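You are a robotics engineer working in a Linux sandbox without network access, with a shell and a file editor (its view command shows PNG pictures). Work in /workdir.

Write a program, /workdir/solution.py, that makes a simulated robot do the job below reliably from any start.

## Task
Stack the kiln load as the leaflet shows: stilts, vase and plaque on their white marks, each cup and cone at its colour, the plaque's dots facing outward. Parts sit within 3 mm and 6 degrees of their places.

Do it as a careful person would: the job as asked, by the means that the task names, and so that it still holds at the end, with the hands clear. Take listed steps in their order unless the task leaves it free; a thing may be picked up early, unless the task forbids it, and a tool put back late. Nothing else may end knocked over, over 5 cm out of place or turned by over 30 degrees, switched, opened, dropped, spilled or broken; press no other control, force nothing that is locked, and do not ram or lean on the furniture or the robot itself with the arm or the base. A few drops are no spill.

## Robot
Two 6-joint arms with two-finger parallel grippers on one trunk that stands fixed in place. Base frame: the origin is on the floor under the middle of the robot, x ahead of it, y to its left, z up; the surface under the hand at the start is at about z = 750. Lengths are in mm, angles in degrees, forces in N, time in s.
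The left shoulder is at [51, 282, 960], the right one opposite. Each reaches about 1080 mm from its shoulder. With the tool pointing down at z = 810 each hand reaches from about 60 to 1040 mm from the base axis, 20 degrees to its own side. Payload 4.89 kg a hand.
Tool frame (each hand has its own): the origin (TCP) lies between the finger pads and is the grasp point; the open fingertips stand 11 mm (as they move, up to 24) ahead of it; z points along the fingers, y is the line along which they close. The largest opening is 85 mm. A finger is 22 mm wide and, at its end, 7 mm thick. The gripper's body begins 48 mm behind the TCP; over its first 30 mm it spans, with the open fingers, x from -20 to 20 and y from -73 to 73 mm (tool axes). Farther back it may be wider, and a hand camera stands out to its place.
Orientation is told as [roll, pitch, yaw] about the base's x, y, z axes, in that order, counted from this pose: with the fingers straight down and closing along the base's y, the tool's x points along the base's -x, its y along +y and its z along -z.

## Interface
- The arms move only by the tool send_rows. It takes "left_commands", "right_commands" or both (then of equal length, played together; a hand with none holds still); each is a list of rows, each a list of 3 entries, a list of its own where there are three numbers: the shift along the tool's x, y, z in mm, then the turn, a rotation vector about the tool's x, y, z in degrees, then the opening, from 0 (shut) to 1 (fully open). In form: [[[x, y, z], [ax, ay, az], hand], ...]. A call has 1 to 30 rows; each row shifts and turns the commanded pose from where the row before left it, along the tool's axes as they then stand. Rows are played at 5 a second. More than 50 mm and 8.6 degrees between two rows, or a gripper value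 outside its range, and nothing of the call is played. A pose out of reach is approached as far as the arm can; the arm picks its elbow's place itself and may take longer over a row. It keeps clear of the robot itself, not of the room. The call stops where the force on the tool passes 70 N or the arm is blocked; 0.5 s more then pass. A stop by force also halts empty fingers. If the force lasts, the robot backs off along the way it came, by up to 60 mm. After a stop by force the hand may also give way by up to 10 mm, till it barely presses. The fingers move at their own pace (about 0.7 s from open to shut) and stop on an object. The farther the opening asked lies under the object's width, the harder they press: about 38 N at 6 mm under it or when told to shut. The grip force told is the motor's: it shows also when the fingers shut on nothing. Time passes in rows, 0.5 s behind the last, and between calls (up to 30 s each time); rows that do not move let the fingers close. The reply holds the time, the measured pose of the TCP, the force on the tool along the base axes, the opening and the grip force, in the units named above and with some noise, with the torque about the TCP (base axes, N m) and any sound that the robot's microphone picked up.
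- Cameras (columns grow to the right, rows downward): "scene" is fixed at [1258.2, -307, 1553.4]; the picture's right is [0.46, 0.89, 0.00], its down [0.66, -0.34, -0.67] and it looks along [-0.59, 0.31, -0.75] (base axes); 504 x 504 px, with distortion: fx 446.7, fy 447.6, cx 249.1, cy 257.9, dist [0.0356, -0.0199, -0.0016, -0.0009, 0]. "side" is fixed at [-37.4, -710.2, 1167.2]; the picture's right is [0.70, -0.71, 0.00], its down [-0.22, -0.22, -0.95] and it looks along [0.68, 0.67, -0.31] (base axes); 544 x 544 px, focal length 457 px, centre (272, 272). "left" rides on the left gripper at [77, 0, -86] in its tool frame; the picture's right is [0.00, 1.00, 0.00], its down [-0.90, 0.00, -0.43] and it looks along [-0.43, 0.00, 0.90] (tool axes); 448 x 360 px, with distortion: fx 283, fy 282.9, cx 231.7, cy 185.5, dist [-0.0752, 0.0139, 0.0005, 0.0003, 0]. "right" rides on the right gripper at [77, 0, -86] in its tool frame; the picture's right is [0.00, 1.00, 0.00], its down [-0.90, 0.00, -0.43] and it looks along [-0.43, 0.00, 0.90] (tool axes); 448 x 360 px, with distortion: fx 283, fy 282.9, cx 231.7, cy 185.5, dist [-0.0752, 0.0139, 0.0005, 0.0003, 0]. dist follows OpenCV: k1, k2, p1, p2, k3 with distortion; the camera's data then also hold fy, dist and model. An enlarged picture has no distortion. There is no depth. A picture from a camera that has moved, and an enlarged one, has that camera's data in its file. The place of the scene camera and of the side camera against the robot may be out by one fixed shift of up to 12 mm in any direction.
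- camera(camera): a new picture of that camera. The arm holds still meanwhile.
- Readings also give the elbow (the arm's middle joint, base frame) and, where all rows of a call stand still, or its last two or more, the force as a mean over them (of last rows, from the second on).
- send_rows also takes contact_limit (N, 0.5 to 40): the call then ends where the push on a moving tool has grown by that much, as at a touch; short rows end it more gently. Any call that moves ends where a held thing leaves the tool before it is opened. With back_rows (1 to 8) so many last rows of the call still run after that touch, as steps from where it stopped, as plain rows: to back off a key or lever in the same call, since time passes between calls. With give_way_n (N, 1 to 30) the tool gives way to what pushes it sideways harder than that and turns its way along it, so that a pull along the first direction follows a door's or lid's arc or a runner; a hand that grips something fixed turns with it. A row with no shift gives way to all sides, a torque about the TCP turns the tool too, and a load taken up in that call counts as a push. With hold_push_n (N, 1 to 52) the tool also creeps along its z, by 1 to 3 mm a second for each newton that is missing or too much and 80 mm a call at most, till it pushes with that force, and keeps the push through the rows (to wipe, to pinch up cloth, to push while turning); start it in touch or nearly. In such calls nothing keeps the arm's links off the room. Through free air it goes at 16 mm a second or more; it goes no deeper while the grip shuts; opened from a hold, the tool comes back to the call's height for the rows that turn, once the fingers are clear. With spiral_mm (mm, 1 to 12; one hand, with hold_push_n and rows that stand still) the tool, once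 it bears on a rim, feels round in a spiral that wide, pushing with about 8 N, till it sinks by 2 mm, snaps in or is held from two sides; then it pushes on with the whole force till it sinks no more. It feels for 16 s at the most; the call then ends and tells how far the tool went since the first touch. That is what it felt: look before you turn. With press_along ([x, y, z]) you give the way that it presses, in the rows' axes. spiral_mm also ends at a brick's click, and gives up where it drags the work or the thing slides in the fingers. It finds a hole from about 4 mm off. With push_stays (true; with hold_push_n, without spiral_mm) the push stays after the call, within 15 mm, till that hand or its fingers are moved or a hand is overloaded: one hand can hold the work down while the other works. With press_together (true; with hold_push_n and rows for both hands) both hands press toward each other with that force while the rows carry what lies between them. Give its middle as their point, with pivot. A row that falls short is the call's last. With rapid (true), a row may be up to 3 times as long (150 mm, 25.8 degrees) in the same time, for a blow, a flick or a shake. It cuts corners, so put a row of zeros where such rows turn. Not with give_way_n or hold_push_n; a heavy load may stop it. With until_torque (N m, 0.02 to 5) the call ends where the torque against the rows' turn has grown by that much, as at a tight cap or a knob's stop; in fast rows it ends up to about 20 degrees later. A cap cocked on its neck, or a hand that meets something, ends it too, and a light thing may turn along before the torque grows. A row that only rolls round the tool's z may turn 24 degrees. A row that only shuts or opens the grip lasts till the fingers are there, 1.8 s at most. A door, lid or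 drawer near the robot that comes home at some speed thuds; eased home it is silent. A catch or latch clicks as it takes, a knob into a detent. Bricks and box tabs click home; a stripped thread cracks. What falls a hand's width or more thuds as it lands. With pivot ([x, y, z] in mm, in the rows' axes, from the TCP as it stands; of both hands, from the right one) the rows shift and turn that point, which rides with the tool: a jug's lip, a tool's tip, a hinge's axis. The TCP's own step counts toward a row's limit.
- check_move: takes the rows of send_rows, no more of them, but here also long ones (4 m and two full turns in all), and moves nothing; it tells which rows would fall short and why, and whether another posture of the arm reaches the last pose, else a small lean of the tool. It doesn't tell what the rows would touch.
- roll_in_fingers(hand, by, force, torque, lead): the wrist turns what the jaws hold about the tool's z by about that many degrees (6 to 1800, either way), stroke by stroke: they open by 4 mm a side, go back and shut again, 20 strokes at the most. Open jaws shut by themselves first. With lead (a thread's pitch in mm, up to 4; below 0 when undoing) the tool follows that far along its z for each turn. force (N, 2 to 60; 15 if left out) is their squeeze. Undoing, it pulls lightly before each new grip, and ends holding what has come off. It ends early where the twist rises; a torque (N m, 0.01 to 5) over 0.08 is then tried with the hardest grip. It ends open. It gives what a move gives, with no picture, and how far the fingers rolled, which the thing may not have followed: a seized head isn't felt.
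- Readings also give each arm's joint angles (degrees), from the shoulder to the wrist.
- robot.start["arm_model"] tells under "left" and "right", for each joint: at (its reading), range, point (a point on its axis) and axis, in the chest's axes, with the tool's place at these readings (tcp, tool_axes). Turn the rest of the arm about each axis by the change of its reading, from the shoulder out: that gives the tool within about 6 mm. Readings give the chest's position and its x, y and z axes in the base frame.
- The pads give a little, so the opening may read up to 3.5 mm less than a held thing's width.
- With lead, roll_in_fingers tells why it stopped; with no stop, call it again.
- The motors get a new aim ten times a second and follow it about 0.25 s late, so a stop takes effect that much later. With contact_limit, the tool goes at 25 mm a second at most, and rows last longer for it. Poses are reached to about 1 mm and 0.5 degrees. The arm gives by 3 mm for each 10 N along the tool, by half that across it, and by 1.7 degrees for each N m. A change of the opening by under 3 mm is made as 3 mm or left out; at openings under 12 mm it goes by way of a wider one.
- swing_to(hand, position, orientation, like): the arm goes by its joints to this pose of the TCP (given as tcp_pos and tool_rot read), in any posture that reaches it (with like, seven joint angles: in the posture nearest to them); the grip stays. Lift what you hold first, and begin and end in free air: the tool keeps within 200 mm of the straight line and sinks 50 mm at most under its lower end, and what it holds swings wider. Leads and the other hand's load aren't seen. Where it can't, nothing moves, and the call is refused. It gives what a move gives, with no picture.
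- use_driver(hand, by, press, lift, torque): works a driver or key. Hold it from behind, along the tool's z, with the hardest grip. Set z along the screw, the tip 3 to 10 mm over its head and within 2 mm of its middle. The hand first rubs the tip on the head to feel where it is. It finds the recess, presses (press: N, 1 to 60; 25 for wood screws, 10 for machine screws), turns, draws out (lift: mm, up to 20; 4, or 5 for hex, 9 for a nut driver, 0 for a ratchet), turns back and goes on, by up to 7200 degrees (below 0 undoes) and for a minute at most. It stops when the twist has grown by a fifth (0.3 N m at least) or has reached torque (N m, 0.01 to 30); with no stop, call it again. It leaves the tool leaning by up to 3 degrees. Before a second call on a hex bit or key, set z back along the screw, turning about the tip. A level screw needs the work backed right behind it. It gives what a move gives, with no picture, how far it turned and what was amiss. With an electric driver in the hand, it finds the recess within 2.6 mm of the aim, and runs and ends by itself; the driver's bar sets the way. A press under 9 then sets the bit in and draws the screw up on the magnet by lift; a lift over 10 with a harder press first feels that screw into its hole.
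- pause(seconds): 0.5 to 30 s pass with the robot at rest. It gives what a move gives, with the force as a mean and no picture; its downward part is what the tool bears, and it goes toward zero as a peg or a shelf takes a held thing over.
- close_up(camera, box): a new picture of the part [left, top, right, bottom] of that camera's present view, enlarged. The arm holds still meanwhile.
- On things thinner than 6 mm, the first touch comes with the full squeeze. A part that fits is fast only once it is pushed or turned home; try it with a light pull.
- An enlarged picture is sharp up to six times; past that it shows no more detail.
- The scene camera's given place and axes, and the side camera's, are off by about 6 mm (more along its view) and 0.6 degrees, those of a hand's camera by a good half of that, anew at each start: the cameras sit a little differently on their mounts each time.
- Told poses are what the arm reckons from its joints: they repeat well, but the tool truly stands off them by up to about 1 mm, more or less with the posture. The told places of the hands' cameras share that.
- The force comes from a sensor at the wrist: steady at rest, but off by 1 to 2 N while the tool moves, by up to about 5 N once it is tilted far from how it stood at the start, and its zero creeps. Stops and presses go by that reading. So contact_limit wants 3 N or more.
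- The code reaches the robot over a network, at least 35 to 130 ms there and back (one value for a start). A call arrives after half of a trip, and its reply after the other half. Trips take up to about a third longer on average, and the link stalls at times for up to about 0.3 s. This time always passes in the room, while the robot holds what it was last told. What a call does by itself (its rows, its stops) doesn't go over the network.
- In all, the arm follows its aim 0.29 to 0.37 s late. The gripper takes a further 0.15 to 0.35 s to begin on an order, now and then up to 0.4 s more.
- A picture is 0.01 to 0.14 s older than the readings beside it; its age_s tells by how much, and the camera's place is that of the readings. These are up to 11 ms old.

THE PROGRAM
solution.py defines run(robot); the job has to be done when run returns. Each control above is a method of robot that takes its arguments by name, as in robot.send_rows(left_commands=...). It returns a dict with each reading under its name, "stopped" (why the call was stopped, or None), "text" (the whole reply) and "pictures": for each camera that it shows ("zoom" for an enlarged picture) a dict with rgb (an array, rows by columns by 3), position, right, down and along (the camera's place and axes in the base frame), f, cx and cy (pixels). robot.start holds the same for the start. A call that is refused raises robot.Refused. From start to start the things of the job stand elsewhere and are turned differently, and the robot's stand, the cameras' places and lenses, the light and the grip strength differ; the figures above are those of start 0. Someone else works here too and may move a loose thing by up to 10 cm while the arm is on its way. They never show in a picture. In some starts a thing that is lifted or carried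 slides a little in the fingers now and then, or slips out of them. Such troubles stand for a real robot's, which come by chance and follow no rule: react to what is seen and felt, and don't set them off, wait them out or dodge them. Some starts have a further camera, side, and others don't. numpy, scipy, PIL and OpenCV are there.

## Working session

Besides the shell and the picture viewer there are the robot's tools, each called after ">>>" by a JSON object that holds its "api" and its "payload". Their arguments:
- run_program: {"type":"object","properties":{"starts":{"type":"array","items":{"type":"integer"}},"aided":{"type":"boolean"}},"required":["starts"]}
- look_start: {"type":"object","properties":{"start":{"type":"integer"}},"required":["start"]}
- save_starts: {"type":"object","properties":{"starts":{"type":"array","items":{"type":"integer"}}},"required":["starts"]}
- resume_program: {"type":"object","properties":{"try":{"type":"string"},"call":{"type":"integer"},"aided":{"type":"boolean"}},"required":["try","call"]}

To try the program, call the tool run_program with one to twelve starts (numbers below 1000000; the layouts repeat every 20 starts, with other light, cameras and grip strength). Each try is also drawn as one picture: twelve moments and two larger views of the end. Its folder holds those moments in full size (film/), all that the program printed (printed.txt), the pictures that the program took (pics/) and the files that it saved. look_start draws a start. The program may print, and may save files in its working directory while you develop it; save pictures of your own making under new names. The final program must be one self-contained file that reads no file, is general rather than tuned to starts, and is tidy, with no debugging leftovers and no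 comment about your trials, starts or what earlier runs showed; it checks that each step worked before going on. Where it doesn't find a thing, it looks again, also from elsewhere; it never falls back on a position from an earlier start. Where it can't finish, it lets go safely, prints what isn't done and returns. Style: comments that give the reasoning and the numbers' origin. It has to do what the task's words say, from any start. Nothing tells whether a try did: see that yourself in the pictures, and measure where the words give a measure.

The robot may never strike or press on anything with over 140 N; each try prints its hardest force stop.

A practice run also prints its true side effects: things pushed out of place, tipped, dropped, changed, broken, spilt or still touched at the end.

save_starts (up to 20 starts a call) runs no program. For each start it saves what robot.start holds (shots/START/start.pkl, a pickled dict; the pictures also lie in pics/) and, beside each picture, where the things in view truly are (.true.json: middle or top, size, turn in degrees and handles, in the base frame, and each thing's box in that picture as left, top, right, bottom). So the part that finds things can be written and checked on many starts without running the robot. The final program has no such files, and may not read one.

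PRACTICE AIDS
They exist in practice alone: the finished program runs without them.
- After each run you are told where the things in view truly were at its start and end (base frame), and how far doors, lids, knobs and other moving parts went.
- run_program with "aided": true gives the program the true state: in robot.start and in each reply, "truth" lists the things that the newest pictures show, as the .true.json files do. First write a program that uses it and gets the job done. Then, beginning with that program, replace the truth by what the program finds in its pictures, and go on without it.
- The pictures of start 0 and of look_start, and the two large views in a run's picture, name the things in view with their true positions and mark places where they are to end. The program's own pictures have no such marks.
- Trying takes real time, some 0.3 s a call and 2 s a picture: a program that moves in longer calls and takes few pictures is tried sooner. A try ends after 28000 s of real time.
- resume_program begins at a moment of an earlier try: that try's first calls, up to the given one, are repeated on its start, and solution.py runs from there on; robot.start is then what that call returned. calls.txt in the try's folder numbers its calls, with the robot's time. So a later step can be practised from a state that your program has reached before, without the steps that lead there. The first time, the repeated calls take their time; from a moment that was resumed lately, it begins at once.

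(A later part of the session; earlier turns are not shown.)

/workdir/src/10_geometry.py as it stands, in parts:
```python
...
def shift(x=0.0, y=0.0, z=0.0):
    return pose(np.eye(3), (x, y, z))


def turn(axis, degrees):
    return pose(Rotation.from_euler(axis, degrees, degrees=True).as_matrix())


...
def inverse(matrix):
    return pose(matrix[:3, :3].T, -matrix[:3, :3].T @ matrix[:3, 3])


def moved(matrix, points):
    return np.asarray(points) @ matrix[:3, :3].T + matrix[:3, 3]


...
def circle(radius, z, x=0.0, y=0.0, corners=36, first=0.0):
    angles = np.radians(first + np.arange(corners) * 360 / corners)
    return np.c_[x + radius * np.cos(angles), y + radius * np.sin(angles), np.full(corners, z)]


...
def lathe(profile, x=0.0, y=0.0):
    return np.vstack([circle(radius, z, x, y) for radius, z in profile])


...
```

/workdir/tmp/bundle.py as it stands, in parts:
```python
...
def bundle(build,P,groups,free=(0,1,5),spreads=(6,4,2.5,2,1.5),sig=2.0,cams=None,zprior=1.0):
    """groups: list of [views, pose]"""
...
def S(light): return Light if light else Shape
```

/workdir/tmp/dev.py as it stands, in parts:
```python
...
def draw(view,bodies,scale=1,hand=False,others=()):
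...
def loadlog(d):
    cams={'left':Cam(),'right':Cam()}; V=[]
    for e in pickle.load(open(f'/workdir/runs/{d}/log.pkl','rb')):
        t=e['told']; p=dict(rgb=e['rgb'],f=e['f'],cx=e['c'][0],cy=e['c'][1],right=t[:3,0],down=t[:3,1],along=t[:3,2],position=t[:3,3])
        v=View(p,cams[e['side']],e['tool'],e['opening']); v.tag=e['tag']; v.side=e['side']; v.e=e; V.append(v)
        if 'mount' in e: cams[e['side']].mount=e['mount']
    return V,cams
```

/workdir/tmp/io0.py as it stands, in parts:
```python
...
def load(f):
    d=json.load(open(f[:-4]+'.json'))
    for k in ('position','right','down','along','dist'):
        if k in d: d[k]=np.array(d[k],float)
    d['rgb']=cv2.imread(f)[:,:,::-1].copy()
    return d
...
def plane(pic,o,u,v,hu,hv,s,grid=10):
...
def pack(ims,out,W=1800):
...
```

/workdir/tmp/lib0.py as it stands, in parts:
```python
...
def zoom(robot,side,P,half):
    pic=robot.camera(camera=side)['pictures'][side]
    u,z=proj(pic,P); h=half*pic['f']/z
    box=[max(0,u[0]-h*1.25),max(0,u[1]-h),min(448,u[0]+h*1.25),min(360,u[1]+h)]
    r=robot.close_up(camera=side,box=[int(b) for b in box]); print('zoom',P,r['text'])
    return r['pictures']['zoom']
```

View /workdir/tmp/a.png

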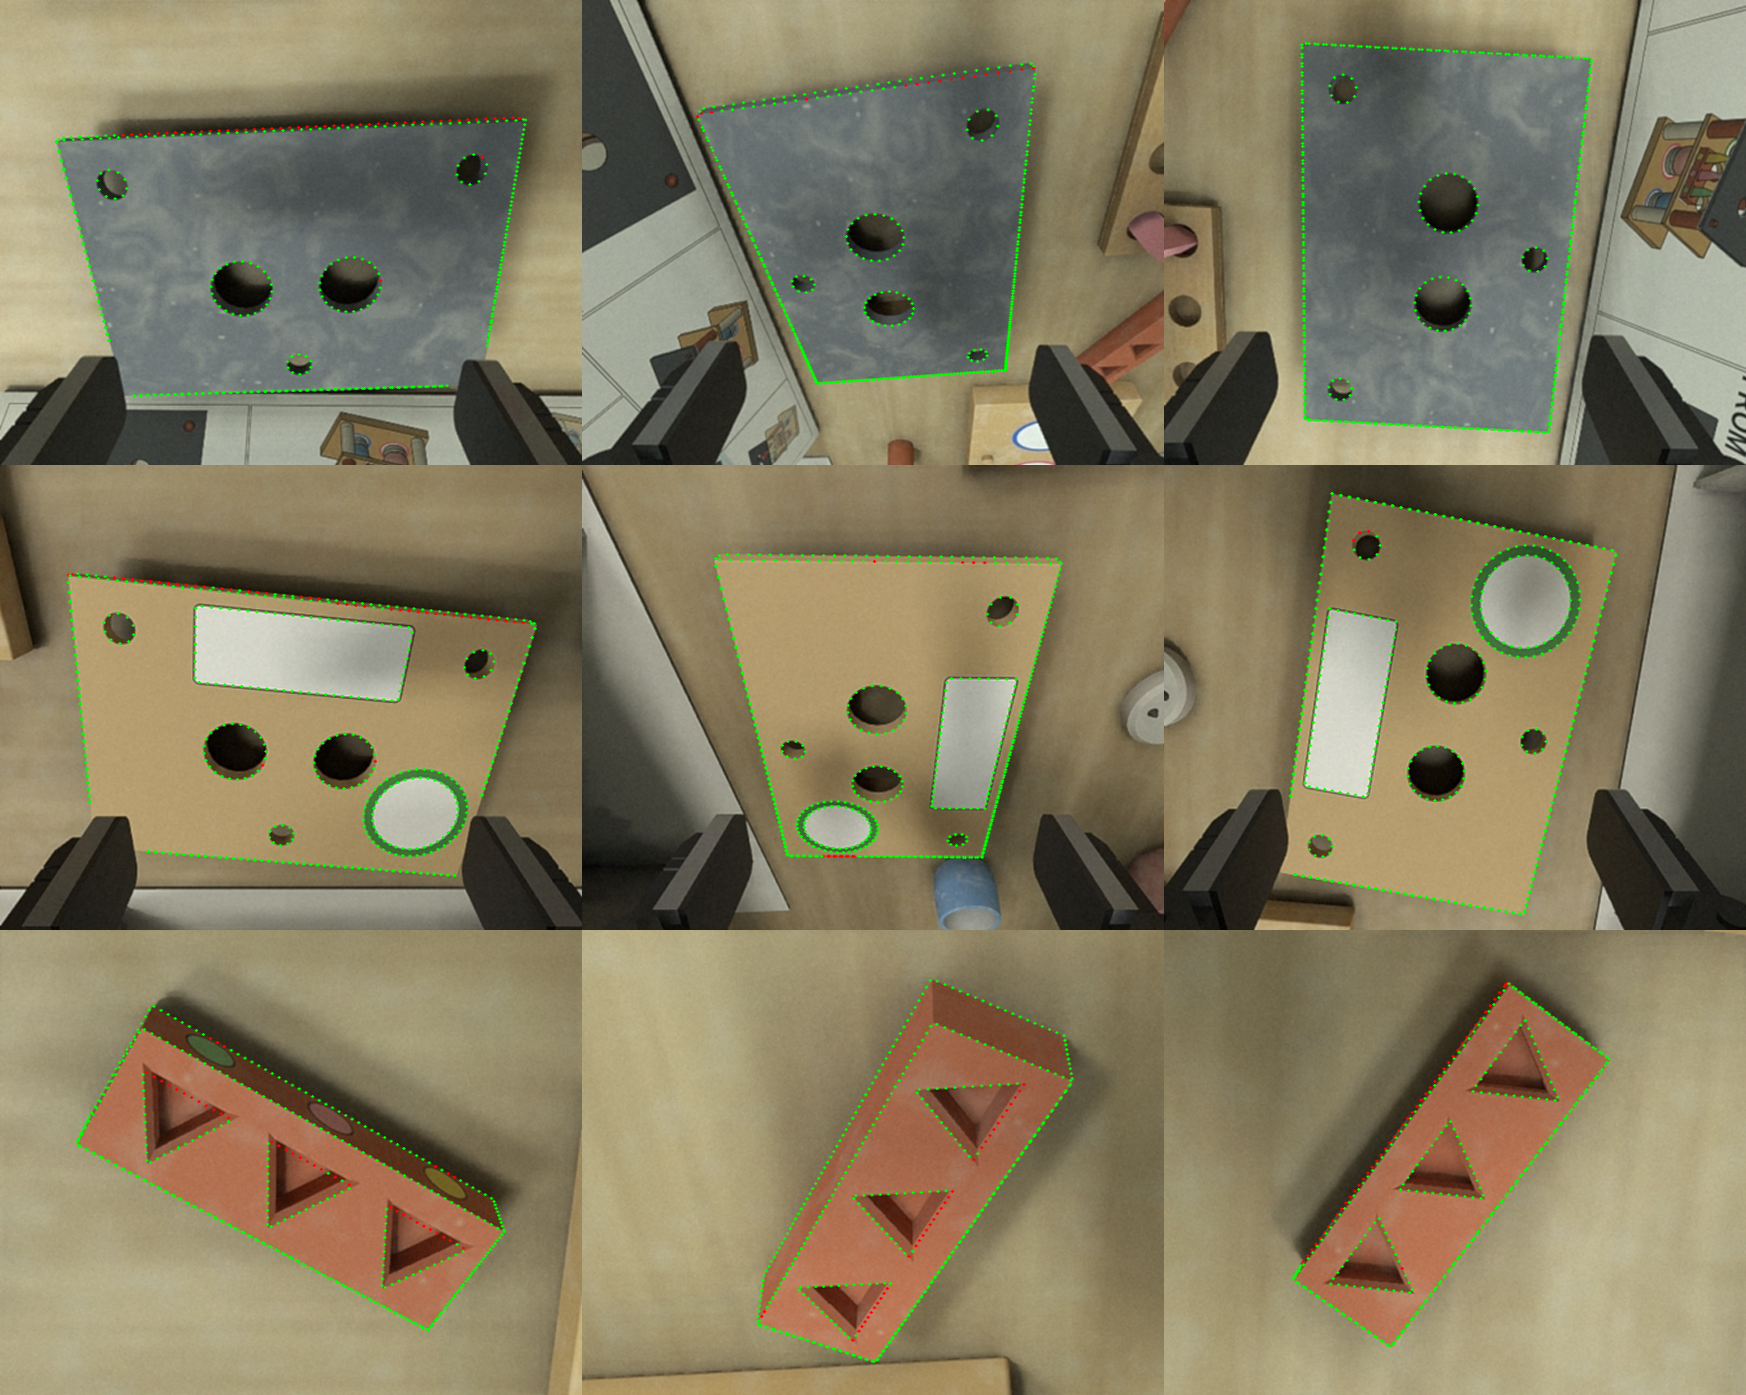

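```bash
cd /workdir/tmp && cat > t7.py <<'E'
from bundle import *
V,cams=loadlog('008_start0')
for k,m in pickle.load(open('mount8.pkl','rb')).items(): cams[k].mount=m
at=shift(650.82,-164.14,750)@turn('z',-120.9); ims=[]
for v in [v for v in V if v.tag=='cone plaque']:
    P=v.pose; pic=dict(rgb=np.uint8(v.rgb),position=P[:3,3],right=P[:3,0],down=P[:3,1],along=P[:3,2],f=v.f,cx=v.centre[0],cy=v.centre[1])
    ims.append(plane(pic,moved(at,(0,0,16)),at[:3,0],-at[:3,1],48,17,12,5))
    if len(ims)==1: ims.append(plane(pic,moved(at,(0,-15,8)),at[:3,0],-at[:3,2],48,10,12,5))
    print(moved(inverse(at),P[:3,3]))
pack(ims,'b.png',1200)
E
python3 t7.py; python3 t6.py b
```

```text
[ 50.88 -90.42 228.85]
[144.25  68.64 197.39]
[-36.49 -23.26 245.97]
tall kiln prop 6 (533.00,204.00,750.00|-91.0 lean 0.0) (533.63,202.96,750.00|-91.0 lean 0.0) 0.74 ['(533.79,203.01,750.00|-91.0 lean 0.0)', '(533.55,202.85,750.00|-91.0 lean 0.0)', '(533.71,202.56,750.00|-91.0 lean 0.0)', '(533.00,204.00,750.00|-91.0 lean 0.0)', '(533.00,204.00,750.00|-91.0 lean 0.0)', '(533.00,204.00,750.00|-91.0 lean 0.0)']
{'r': 13.97, 'c0': 0.47, 'c': 0.01, 'sh': 84.21, 'top': 100.88, 'sr': 5.99, 'sc': 2.05, 'tr': 3.9} ['(533.63,202.92,750.00|-91.0 lean 0.0)'] rms 0.2
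short kiln prop 4 (841.00,11.00,750.00|65.0 lean 0.0) (842.35,10.71,750.00|65.0 lean 0.0) 0.88 ['(842.35,10.71,750.00|65.0 lean 0.0)', '(841.00,11.00,750.00|65.0 lean 0.0)', '(841.00,11.00,750.00|65.0 lean 0.0)', '(841.00,11.00,750.00|65.0 lean 0.0)']
{'r': 13.94, 'c0': 0.58, 'c': 0.02, 'sh': 69.03, 'top': 86.35, 'sr': 5.84, 'sc': 2.5, 'tr': 4.23} ['(842.18,10.70,750.00|65.0 lean 0.0)'] rms 0.07
kiln stilt 3 (543.00,67.00,750.00|21.0 lean 0.0) (543.70,65.61,750.00|20.5 lean 0.0) 0.31 ['(544.39,65.87,750.00|20.2 lean 0.0)', '(543.47,66.16,750.00|20.2 lean 0.0)', '(543.71,65.19,750.00|20.3 lean 0.0)']
{'R': 13.45, 'r0': 23.14, 'r': 23.9, 'h1': 11.41, 'r2': 20.93, 'h': 14.36, 's0': 2.87, 's1': 1.61, 'top': 17.33} ['(543.60,65.45,750.00|20.2 lean 0.0)'] rms 0.55
```

View /workdir/tmp/b.png

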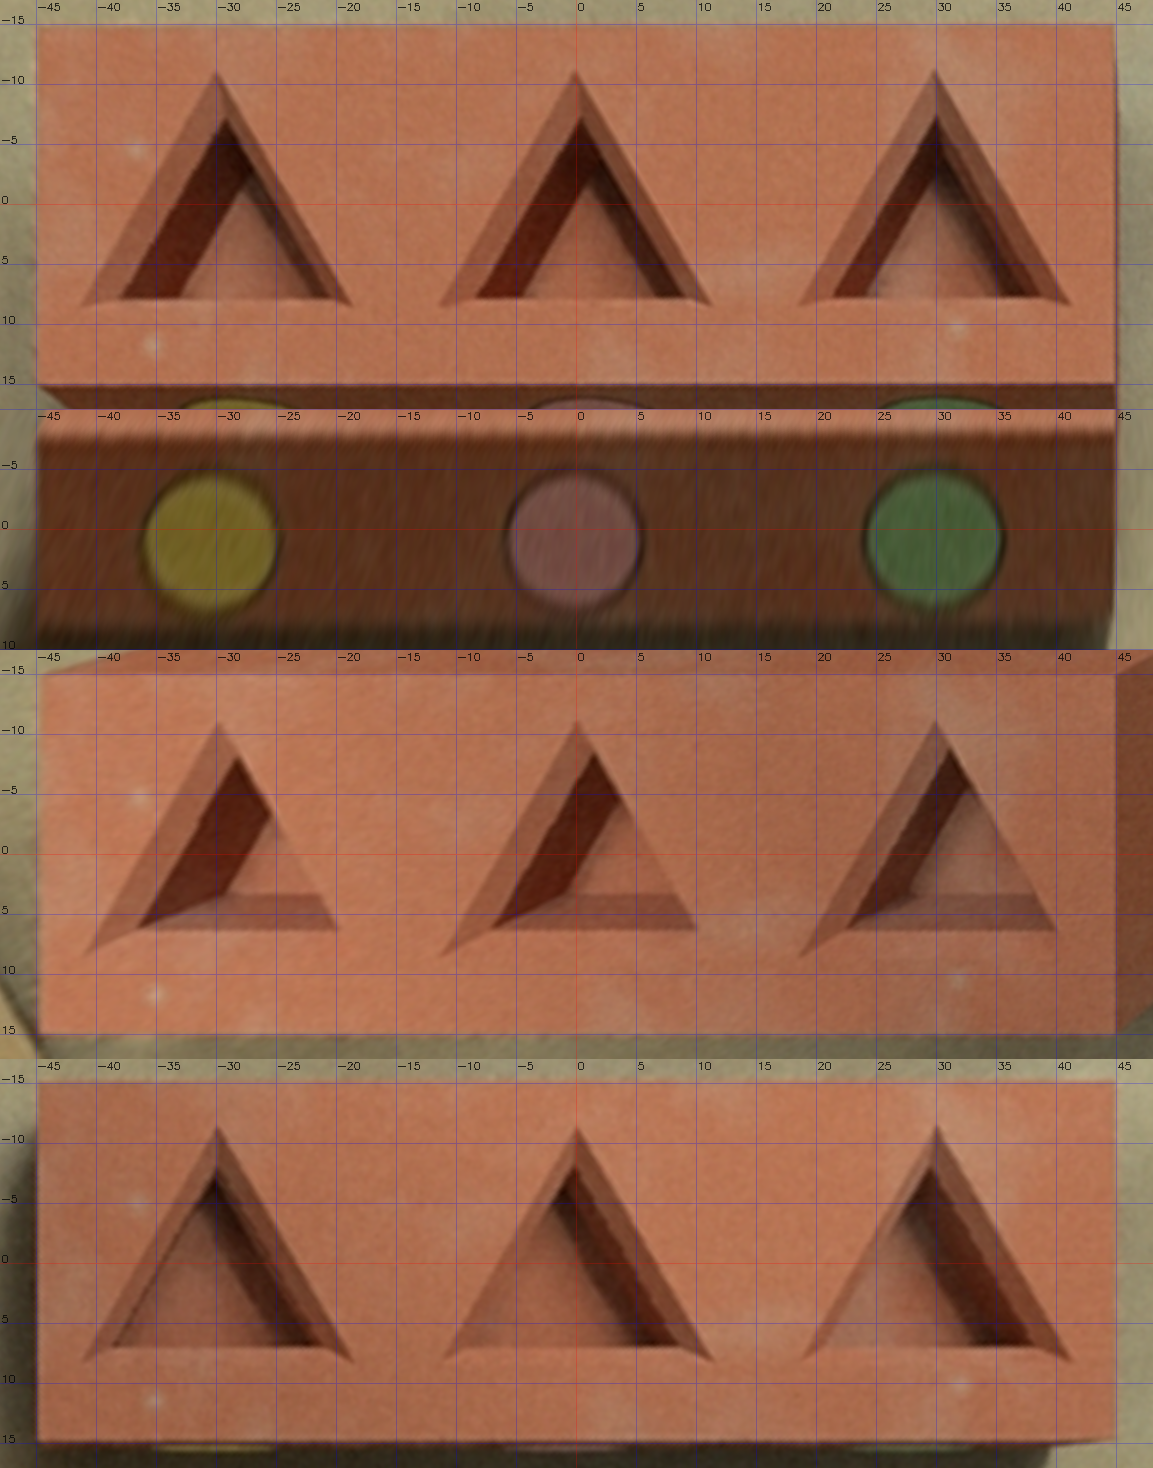

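View /workdir/tmp/a.png

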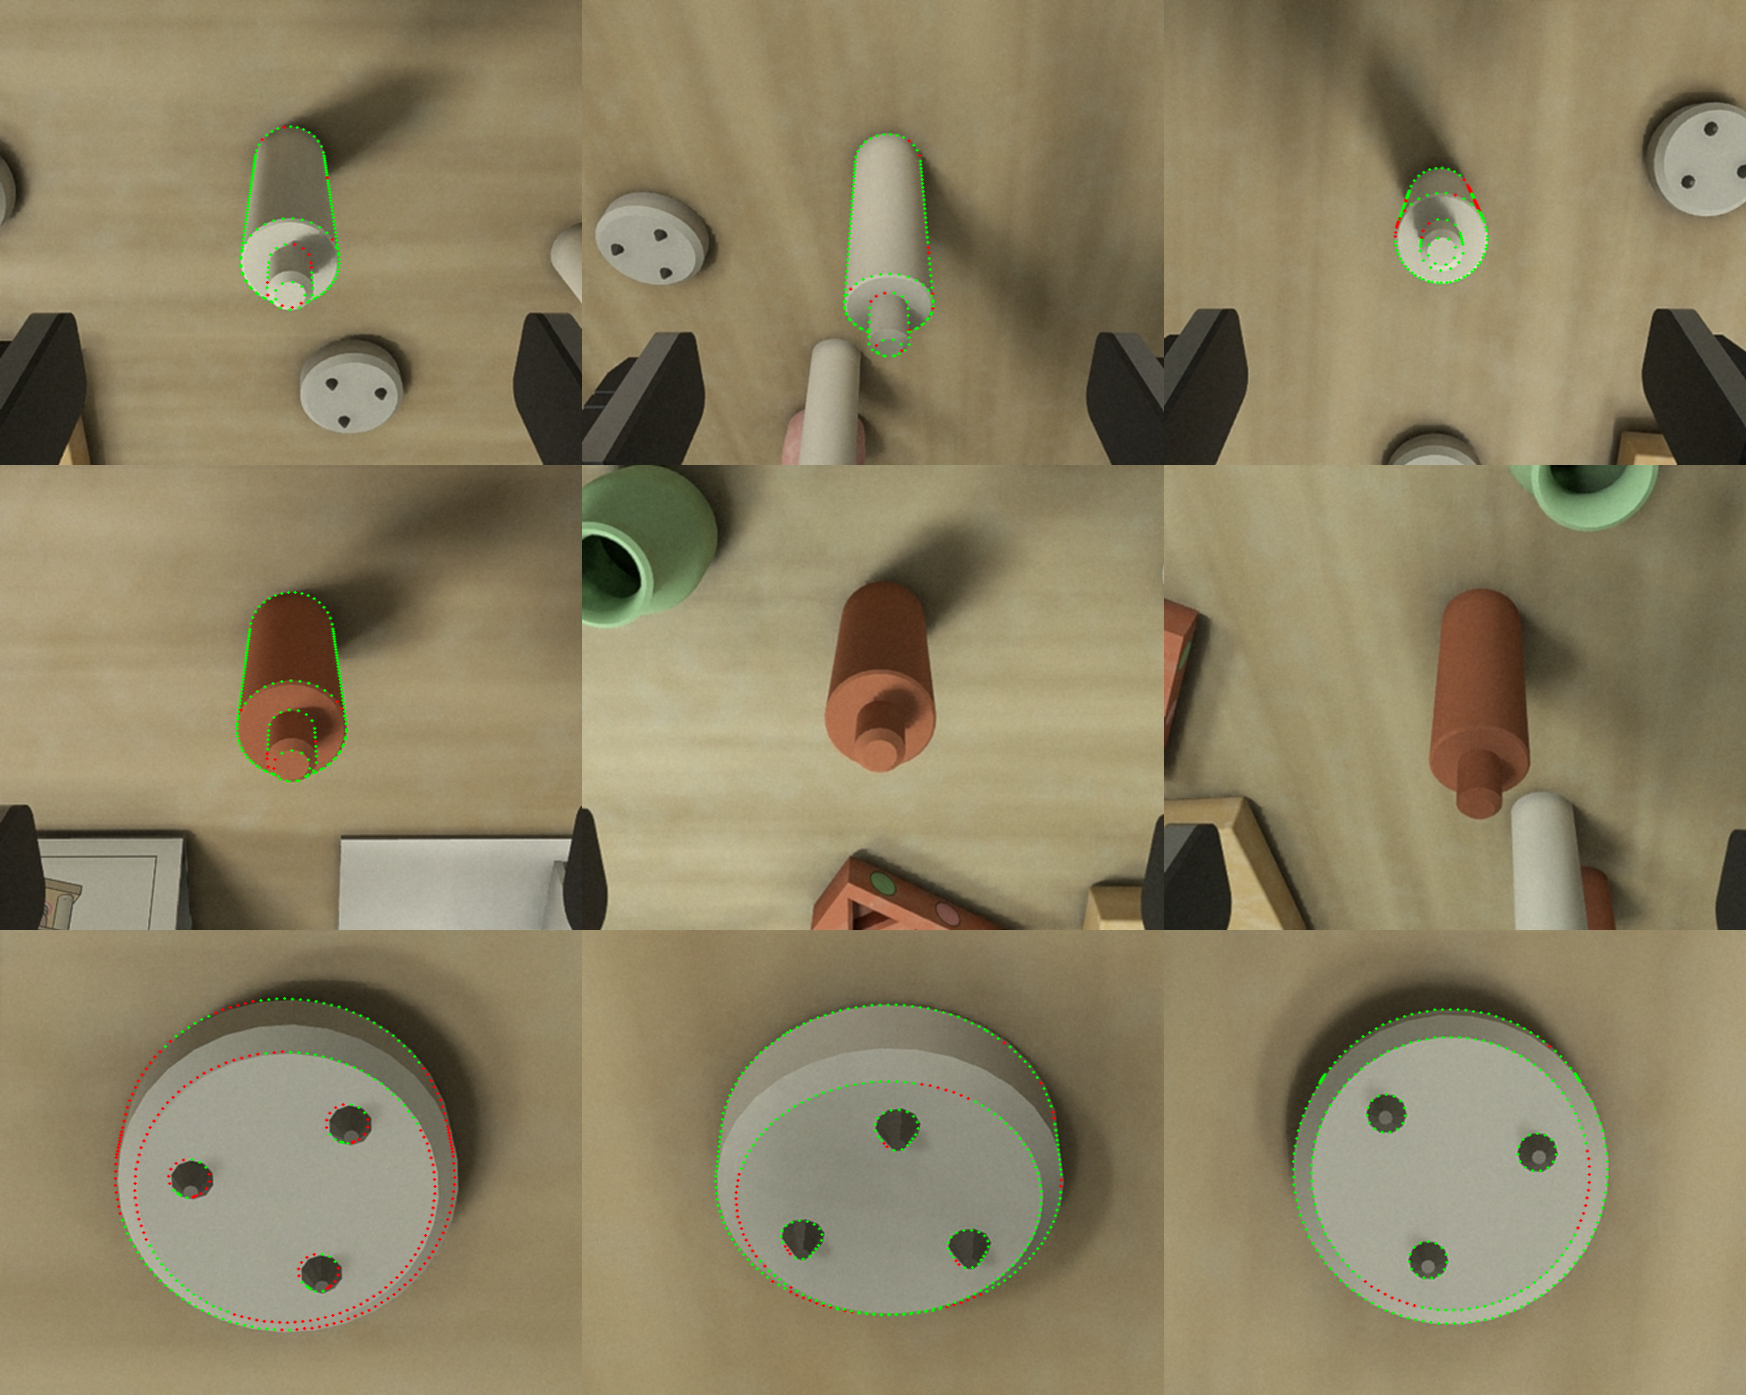

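```bash
cd /workdir/tmp && python3 t6.py c; python3 - <<'E'
import sys; sys.path.insert(0,'/workdir/tmp')
import glob,cv2
from io0 import pack
f=sorted(glob.glob('/workdir/runs/008_start0/pics/*zoom.png'))[-3:]
pack([cv2.resize(cv2.imread(x)[::-1,::-1],None,fx=2,fy=2) for x in f[:2]],'/workdir/tmp/b.png')
E
```

```text
unfired pink cup 3 (592.00,403.00,750.00|108.0 lean 0.0) (593.27,403.91,750.00|108.0 lean 0.0) 0.28 ['(590.82,404.08,750.00|108.0 lean 0.0)', '(593.18,401.04,750.00|108.0 lean 0.0)', '(591.98,403.96,750.00|108.0 lean 0.0)']
unfired blue cup 3 (759.00,401.00,750.00|-38.0 lean 0.0) (760.25,400.32,750.00|-38.0 lean 0.0) 0.25 ['(757.92,400.22,750.00|-38.0 lean 0.0)', '(758.46,398.29,750.00|-38.0 lean 0.0)', '(759.58,401.61,750.00|-38.0 lean 0.0)']
{'r0': 18.61, 'r6': 22.32, 'r14': 25.51, 'r24': 26.06, 'r36': 24.7, 'r44': 24.0, 'rt': 24.56, 'h': 45.9, 'ri': 20.94} ['(592.57,402.90,750.00|108.0 lean 0.0)', '(759.78,400.48,750.00|-38.0 lean 0.0)'] rms 0.75
unfired green vase 3 (486.00,-255.00,750.00|-177.0 lean 0.0) (485.04,-254.46,750.00|-177.0 lean 0.0) 0.37 ['(484.54,-254.47,750.00|-177.0 lean 0.0)', '(485.21,-255.82,750.00|-177.0 lean 0.0)', '(485.22,-254.37,750.00|-177.0 lean 0.0)']
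{'r0': 15.0, 'r5': 20.16, 'r12': 20.0, 'r20': 20.84, 'r28': 19.63, 'r34': 15.89, 'r42': 10.23, 'r50': 13.7, 'rt': 14.04, 'h': 51.53, 'ri': 10.6} ['(485.46,-254.75,750.00|-177.0 lean 0.0)'] rms 0.5
yellow witness cone 3 (540.21,-330.55,750.00|-129.0 lean 0.0) (539.37,-329.68,750.00|-129.4 lean 0.0) 0.9 ['(539.51,-329.64,750.00|-129.6 lean 0.0)', '(539.27,-329.36,750.00|-128.4 lean 0.0)', '(539.39,-329.97,750.00|-129.2 lean 0.0)']
{'s': 16.14, 's1': 16.29, 'w': 30.03, 't': 5.32, 'h': 53.89, 'ty': 0.08} ['(539.30,-329.66,750.00|-129.3 lean 0.0)'] rms 0.24
pink witness cone 3 (682.70,-273.08,754.00|-88.0 lean 0.0) (681.29,-272.85,754.00|-87.0 lean 0.0) 0.64 ['(681.87,-272.72,754.00|-87.9 lean 0.0)', '(681.26,-272.37,754.00|-87.8 lean 0.0)', '(681.40,-272.94,754.00|-86.0 lean 0.0)']
```

View /workdir/tmp/a.png

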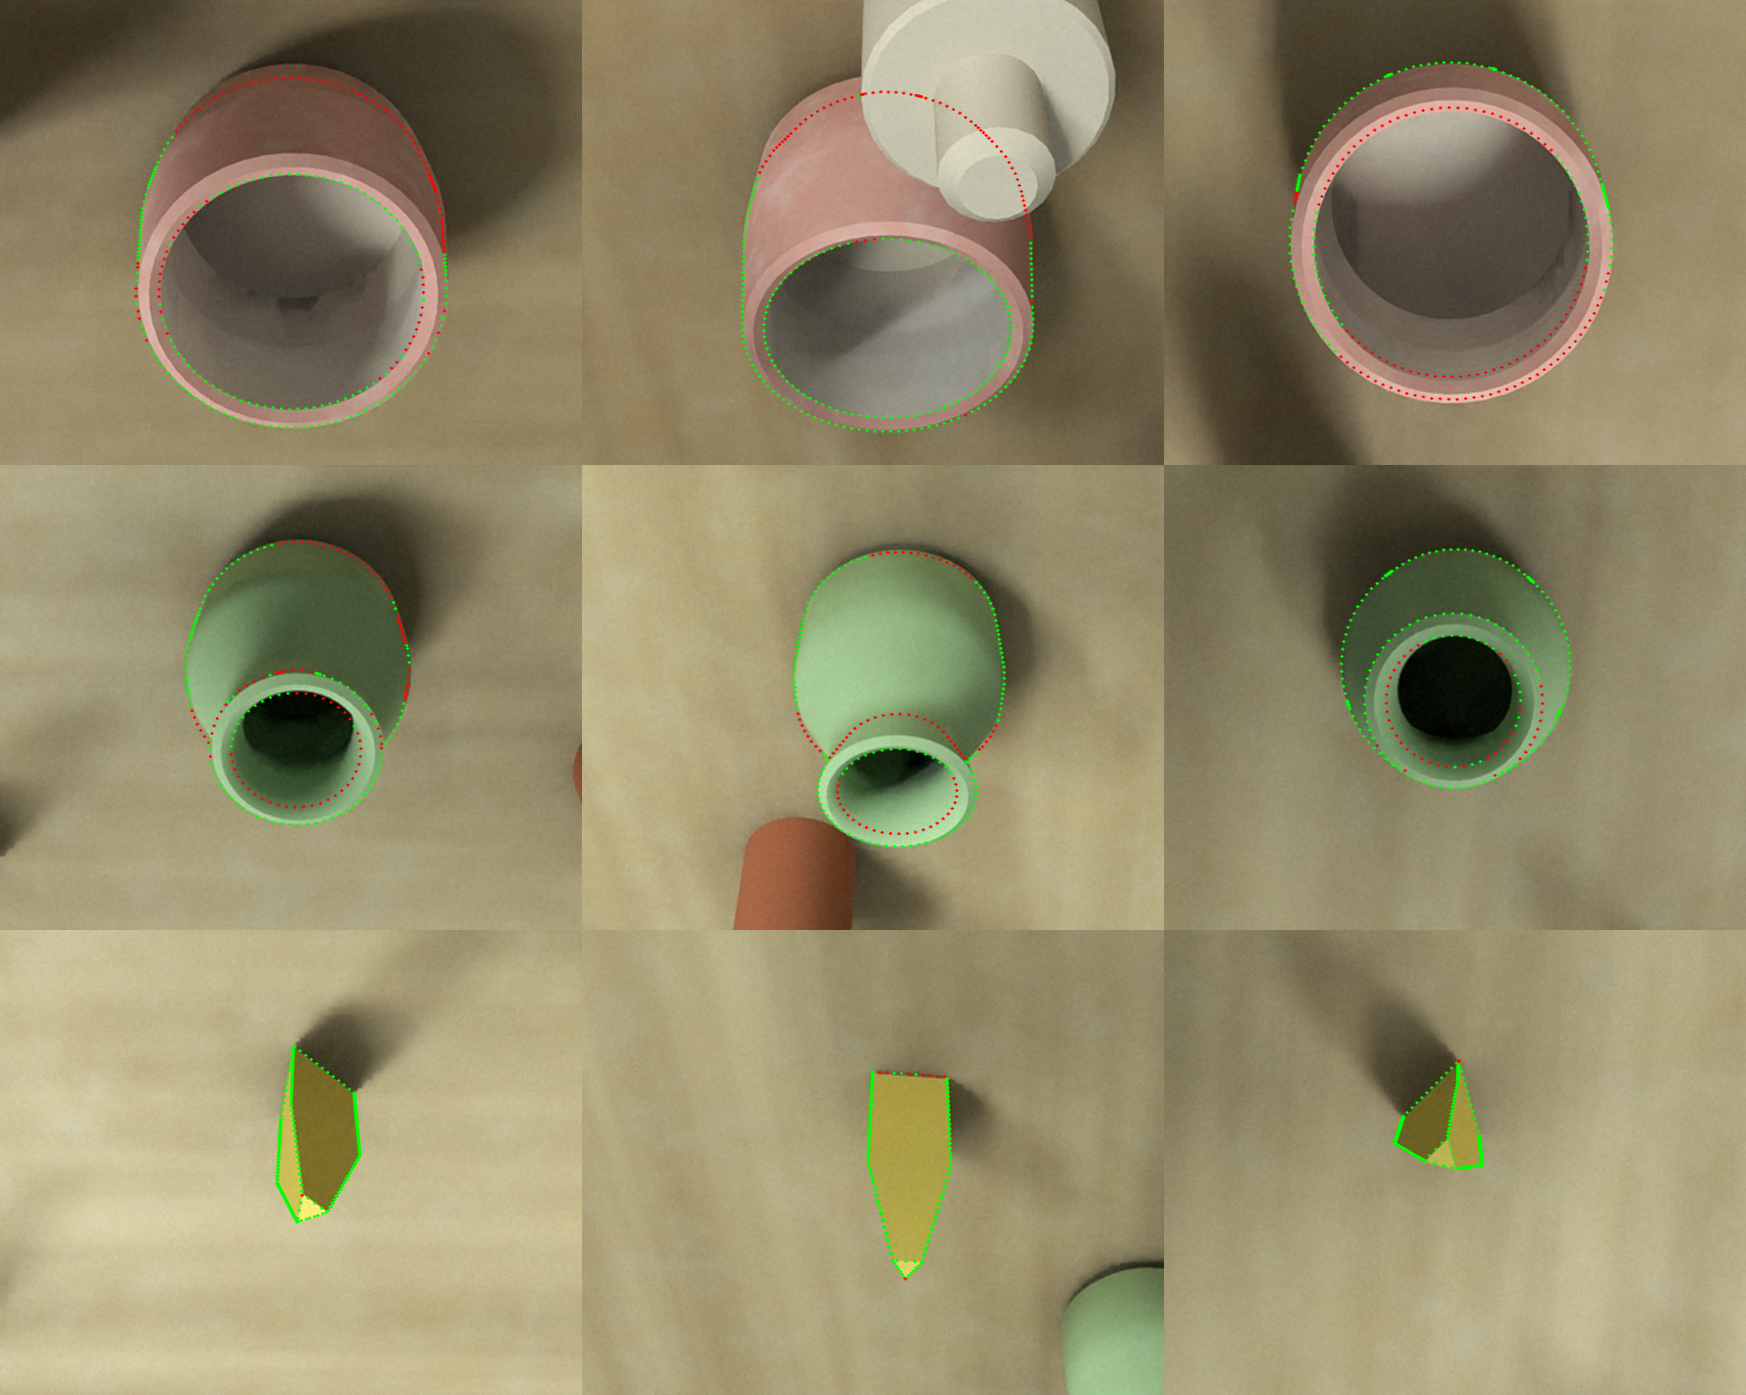

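View /workdir/tmp/b.png

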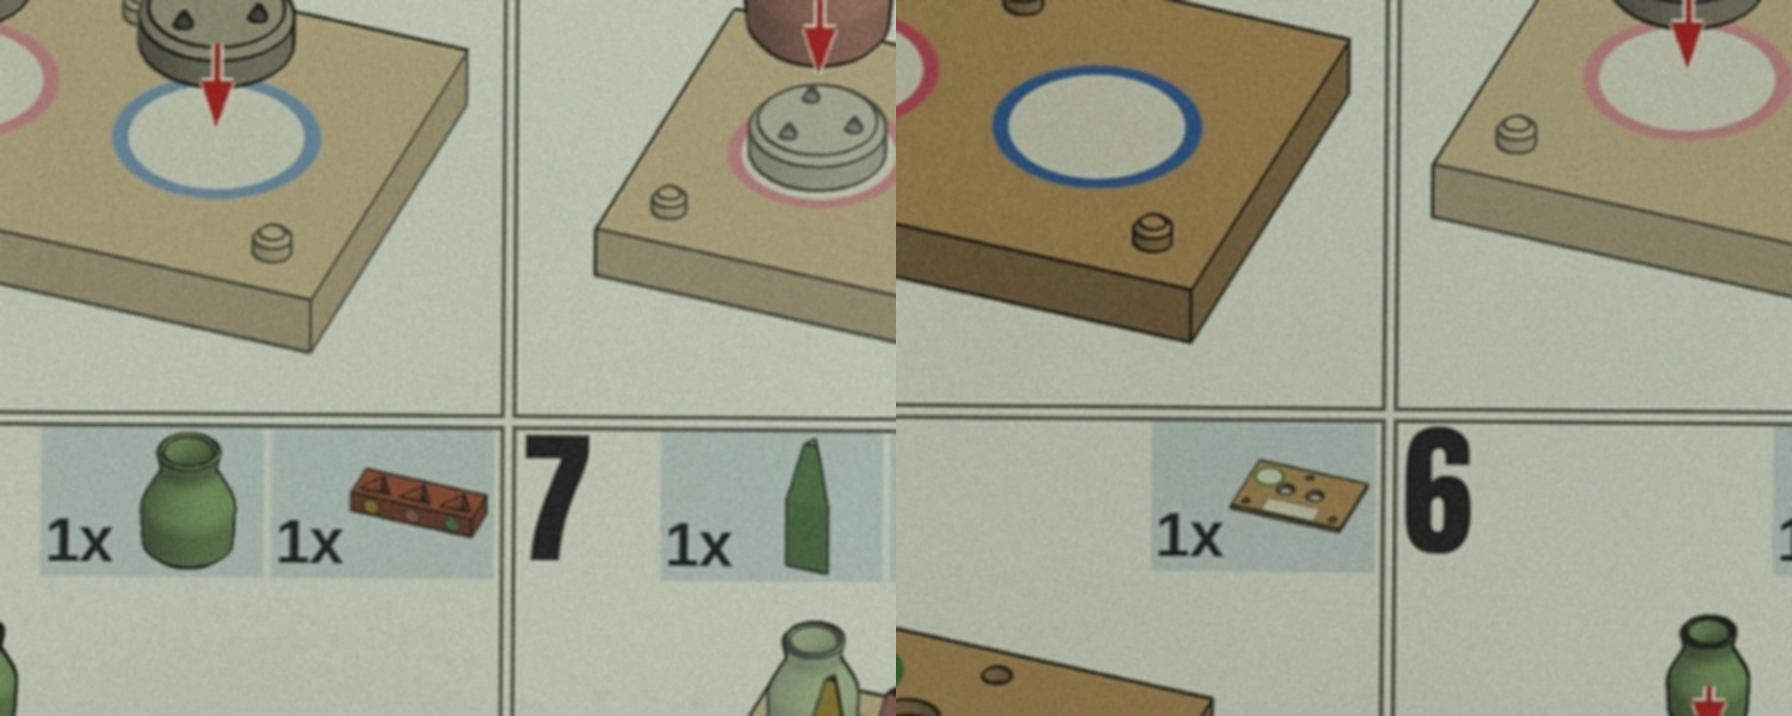

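```bash
cd /workdir/tmp && cat > t8.py <<'E'
from bundle import *
V,cams=loadlog('008_start0')
for k,m in pickle.load(open('mount8.pkl','rb')).items(): cams[k].mount=m
ims=[]
def G(name,x,y): return [[v for v in V if v.tag==name],shift(x,y,750)]
def out(G,sh):
    for vs,at in G:
        for v in vs[:3]: ims.append(draw(v,[(sh,at)],1.3))
def cupb(p,light=False):
    return S(light)([lathe([(p['r0'],0),(p['r1'],p['z1']),(p['r2'],p['z2']),(p['r3'],p['z3']),(p['r4'],p['z4']),(p['rt'],p['h'])])],[circle(p['rt'],p['h']),circle(p['ri'],p['hi'])])
def cupc(p,light=False):
    return S(light)([lathe([(p['r0'],0),(p['r1'],p['z1']),(p['r2'],p['z2']),(p['r3'],p['z3']),(p['r4'],p['z4'])])],[circle(p['rt'],p['h']),circle(p['r4'],p['z4'])])
g=[G('unfired pink cup',592.5,402.8),G('unfired blue cup',759.7,400.3)]
for i in range(2):
  P=dict(r0=22,r1=24,z1=4,r2=25,z2=14,r3=25,z3=30,r4=24,z4=44.5,rt=22.3,h=46)
  sh=bundle(cupc,P,g,free=(0,1),spreads=(8,5,3,2))
out(g,sh)
def vb(p,light=False):
    return S(light)([lathe([(p['r0'],0),(p['r1'],p['z1']),(p['r2'],p['z2']),(p['r3'],p['z3']),(p['r4'],p['z4']),(11,43)]),lathe([(10.5,44),(p['r5'],p['z5'])])],[circle(p['rt'],p['h']),circle(p['r5'],p['z5'])])
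g=[G('unfired green vase',485.3,-254.7)]
out(g,bundle(vb,dict(r0=17,r1=19.5,z1=4,r2=20,z2=12,r3=20.3,z3=24,r4=17.5,z4=33,r5=13.7,z5=50.5,rt=12.3,h=52),g,free=(0,1),spreads=(6,4,3,2)))
pack(ims,'a.png')
E
python3 t8.py
```

```text
{'r0': 22.81, 'r1': 24.71, 'z1': 3.51, 'r2': 26.07, 'z2': 23.37, 'r3': 25.0, 'z3': 30.0, 'r4': 24.52, 'z4': 45.82, 'rt': 22.42, 'h': 46.64} ['(592.62,402.97,750.00|0.0 lean 0.0)', '(759.78,400.49,750.00|0.0 lean 0.0)'] rms 0.87
{'r0': 22.75, 'r1': 24.7, 'z1': 3.45, 'r2': 26.07, 'z2': 23.28, 'r3': 25.0, 'z3': 30.0, 'r4': 24.53, 'z4': 45.83, 'rt': 22.64, 'h': 47.16} ['(592.61,402.98,750.00|0.0 lean 0.0)', '(759.77,400.48,750.00|0.0 lean 0.0)'] rms 0.78
{'r0': 17.0, 'r1': 19.9, 'z1': 3.35, 'r2': 20.71, 'z2': 19.73, 'r3': 20.66, 'z3': 23.38, 'r4': 18.54, 'z4': 28.8, 'r5': 14.01, 'z5': 51.54, 'rt': 12.49, 'h': 53.19} ['(485.46,-254.57,750.00|0.0 lean 0.0)'] rms 0.37
```

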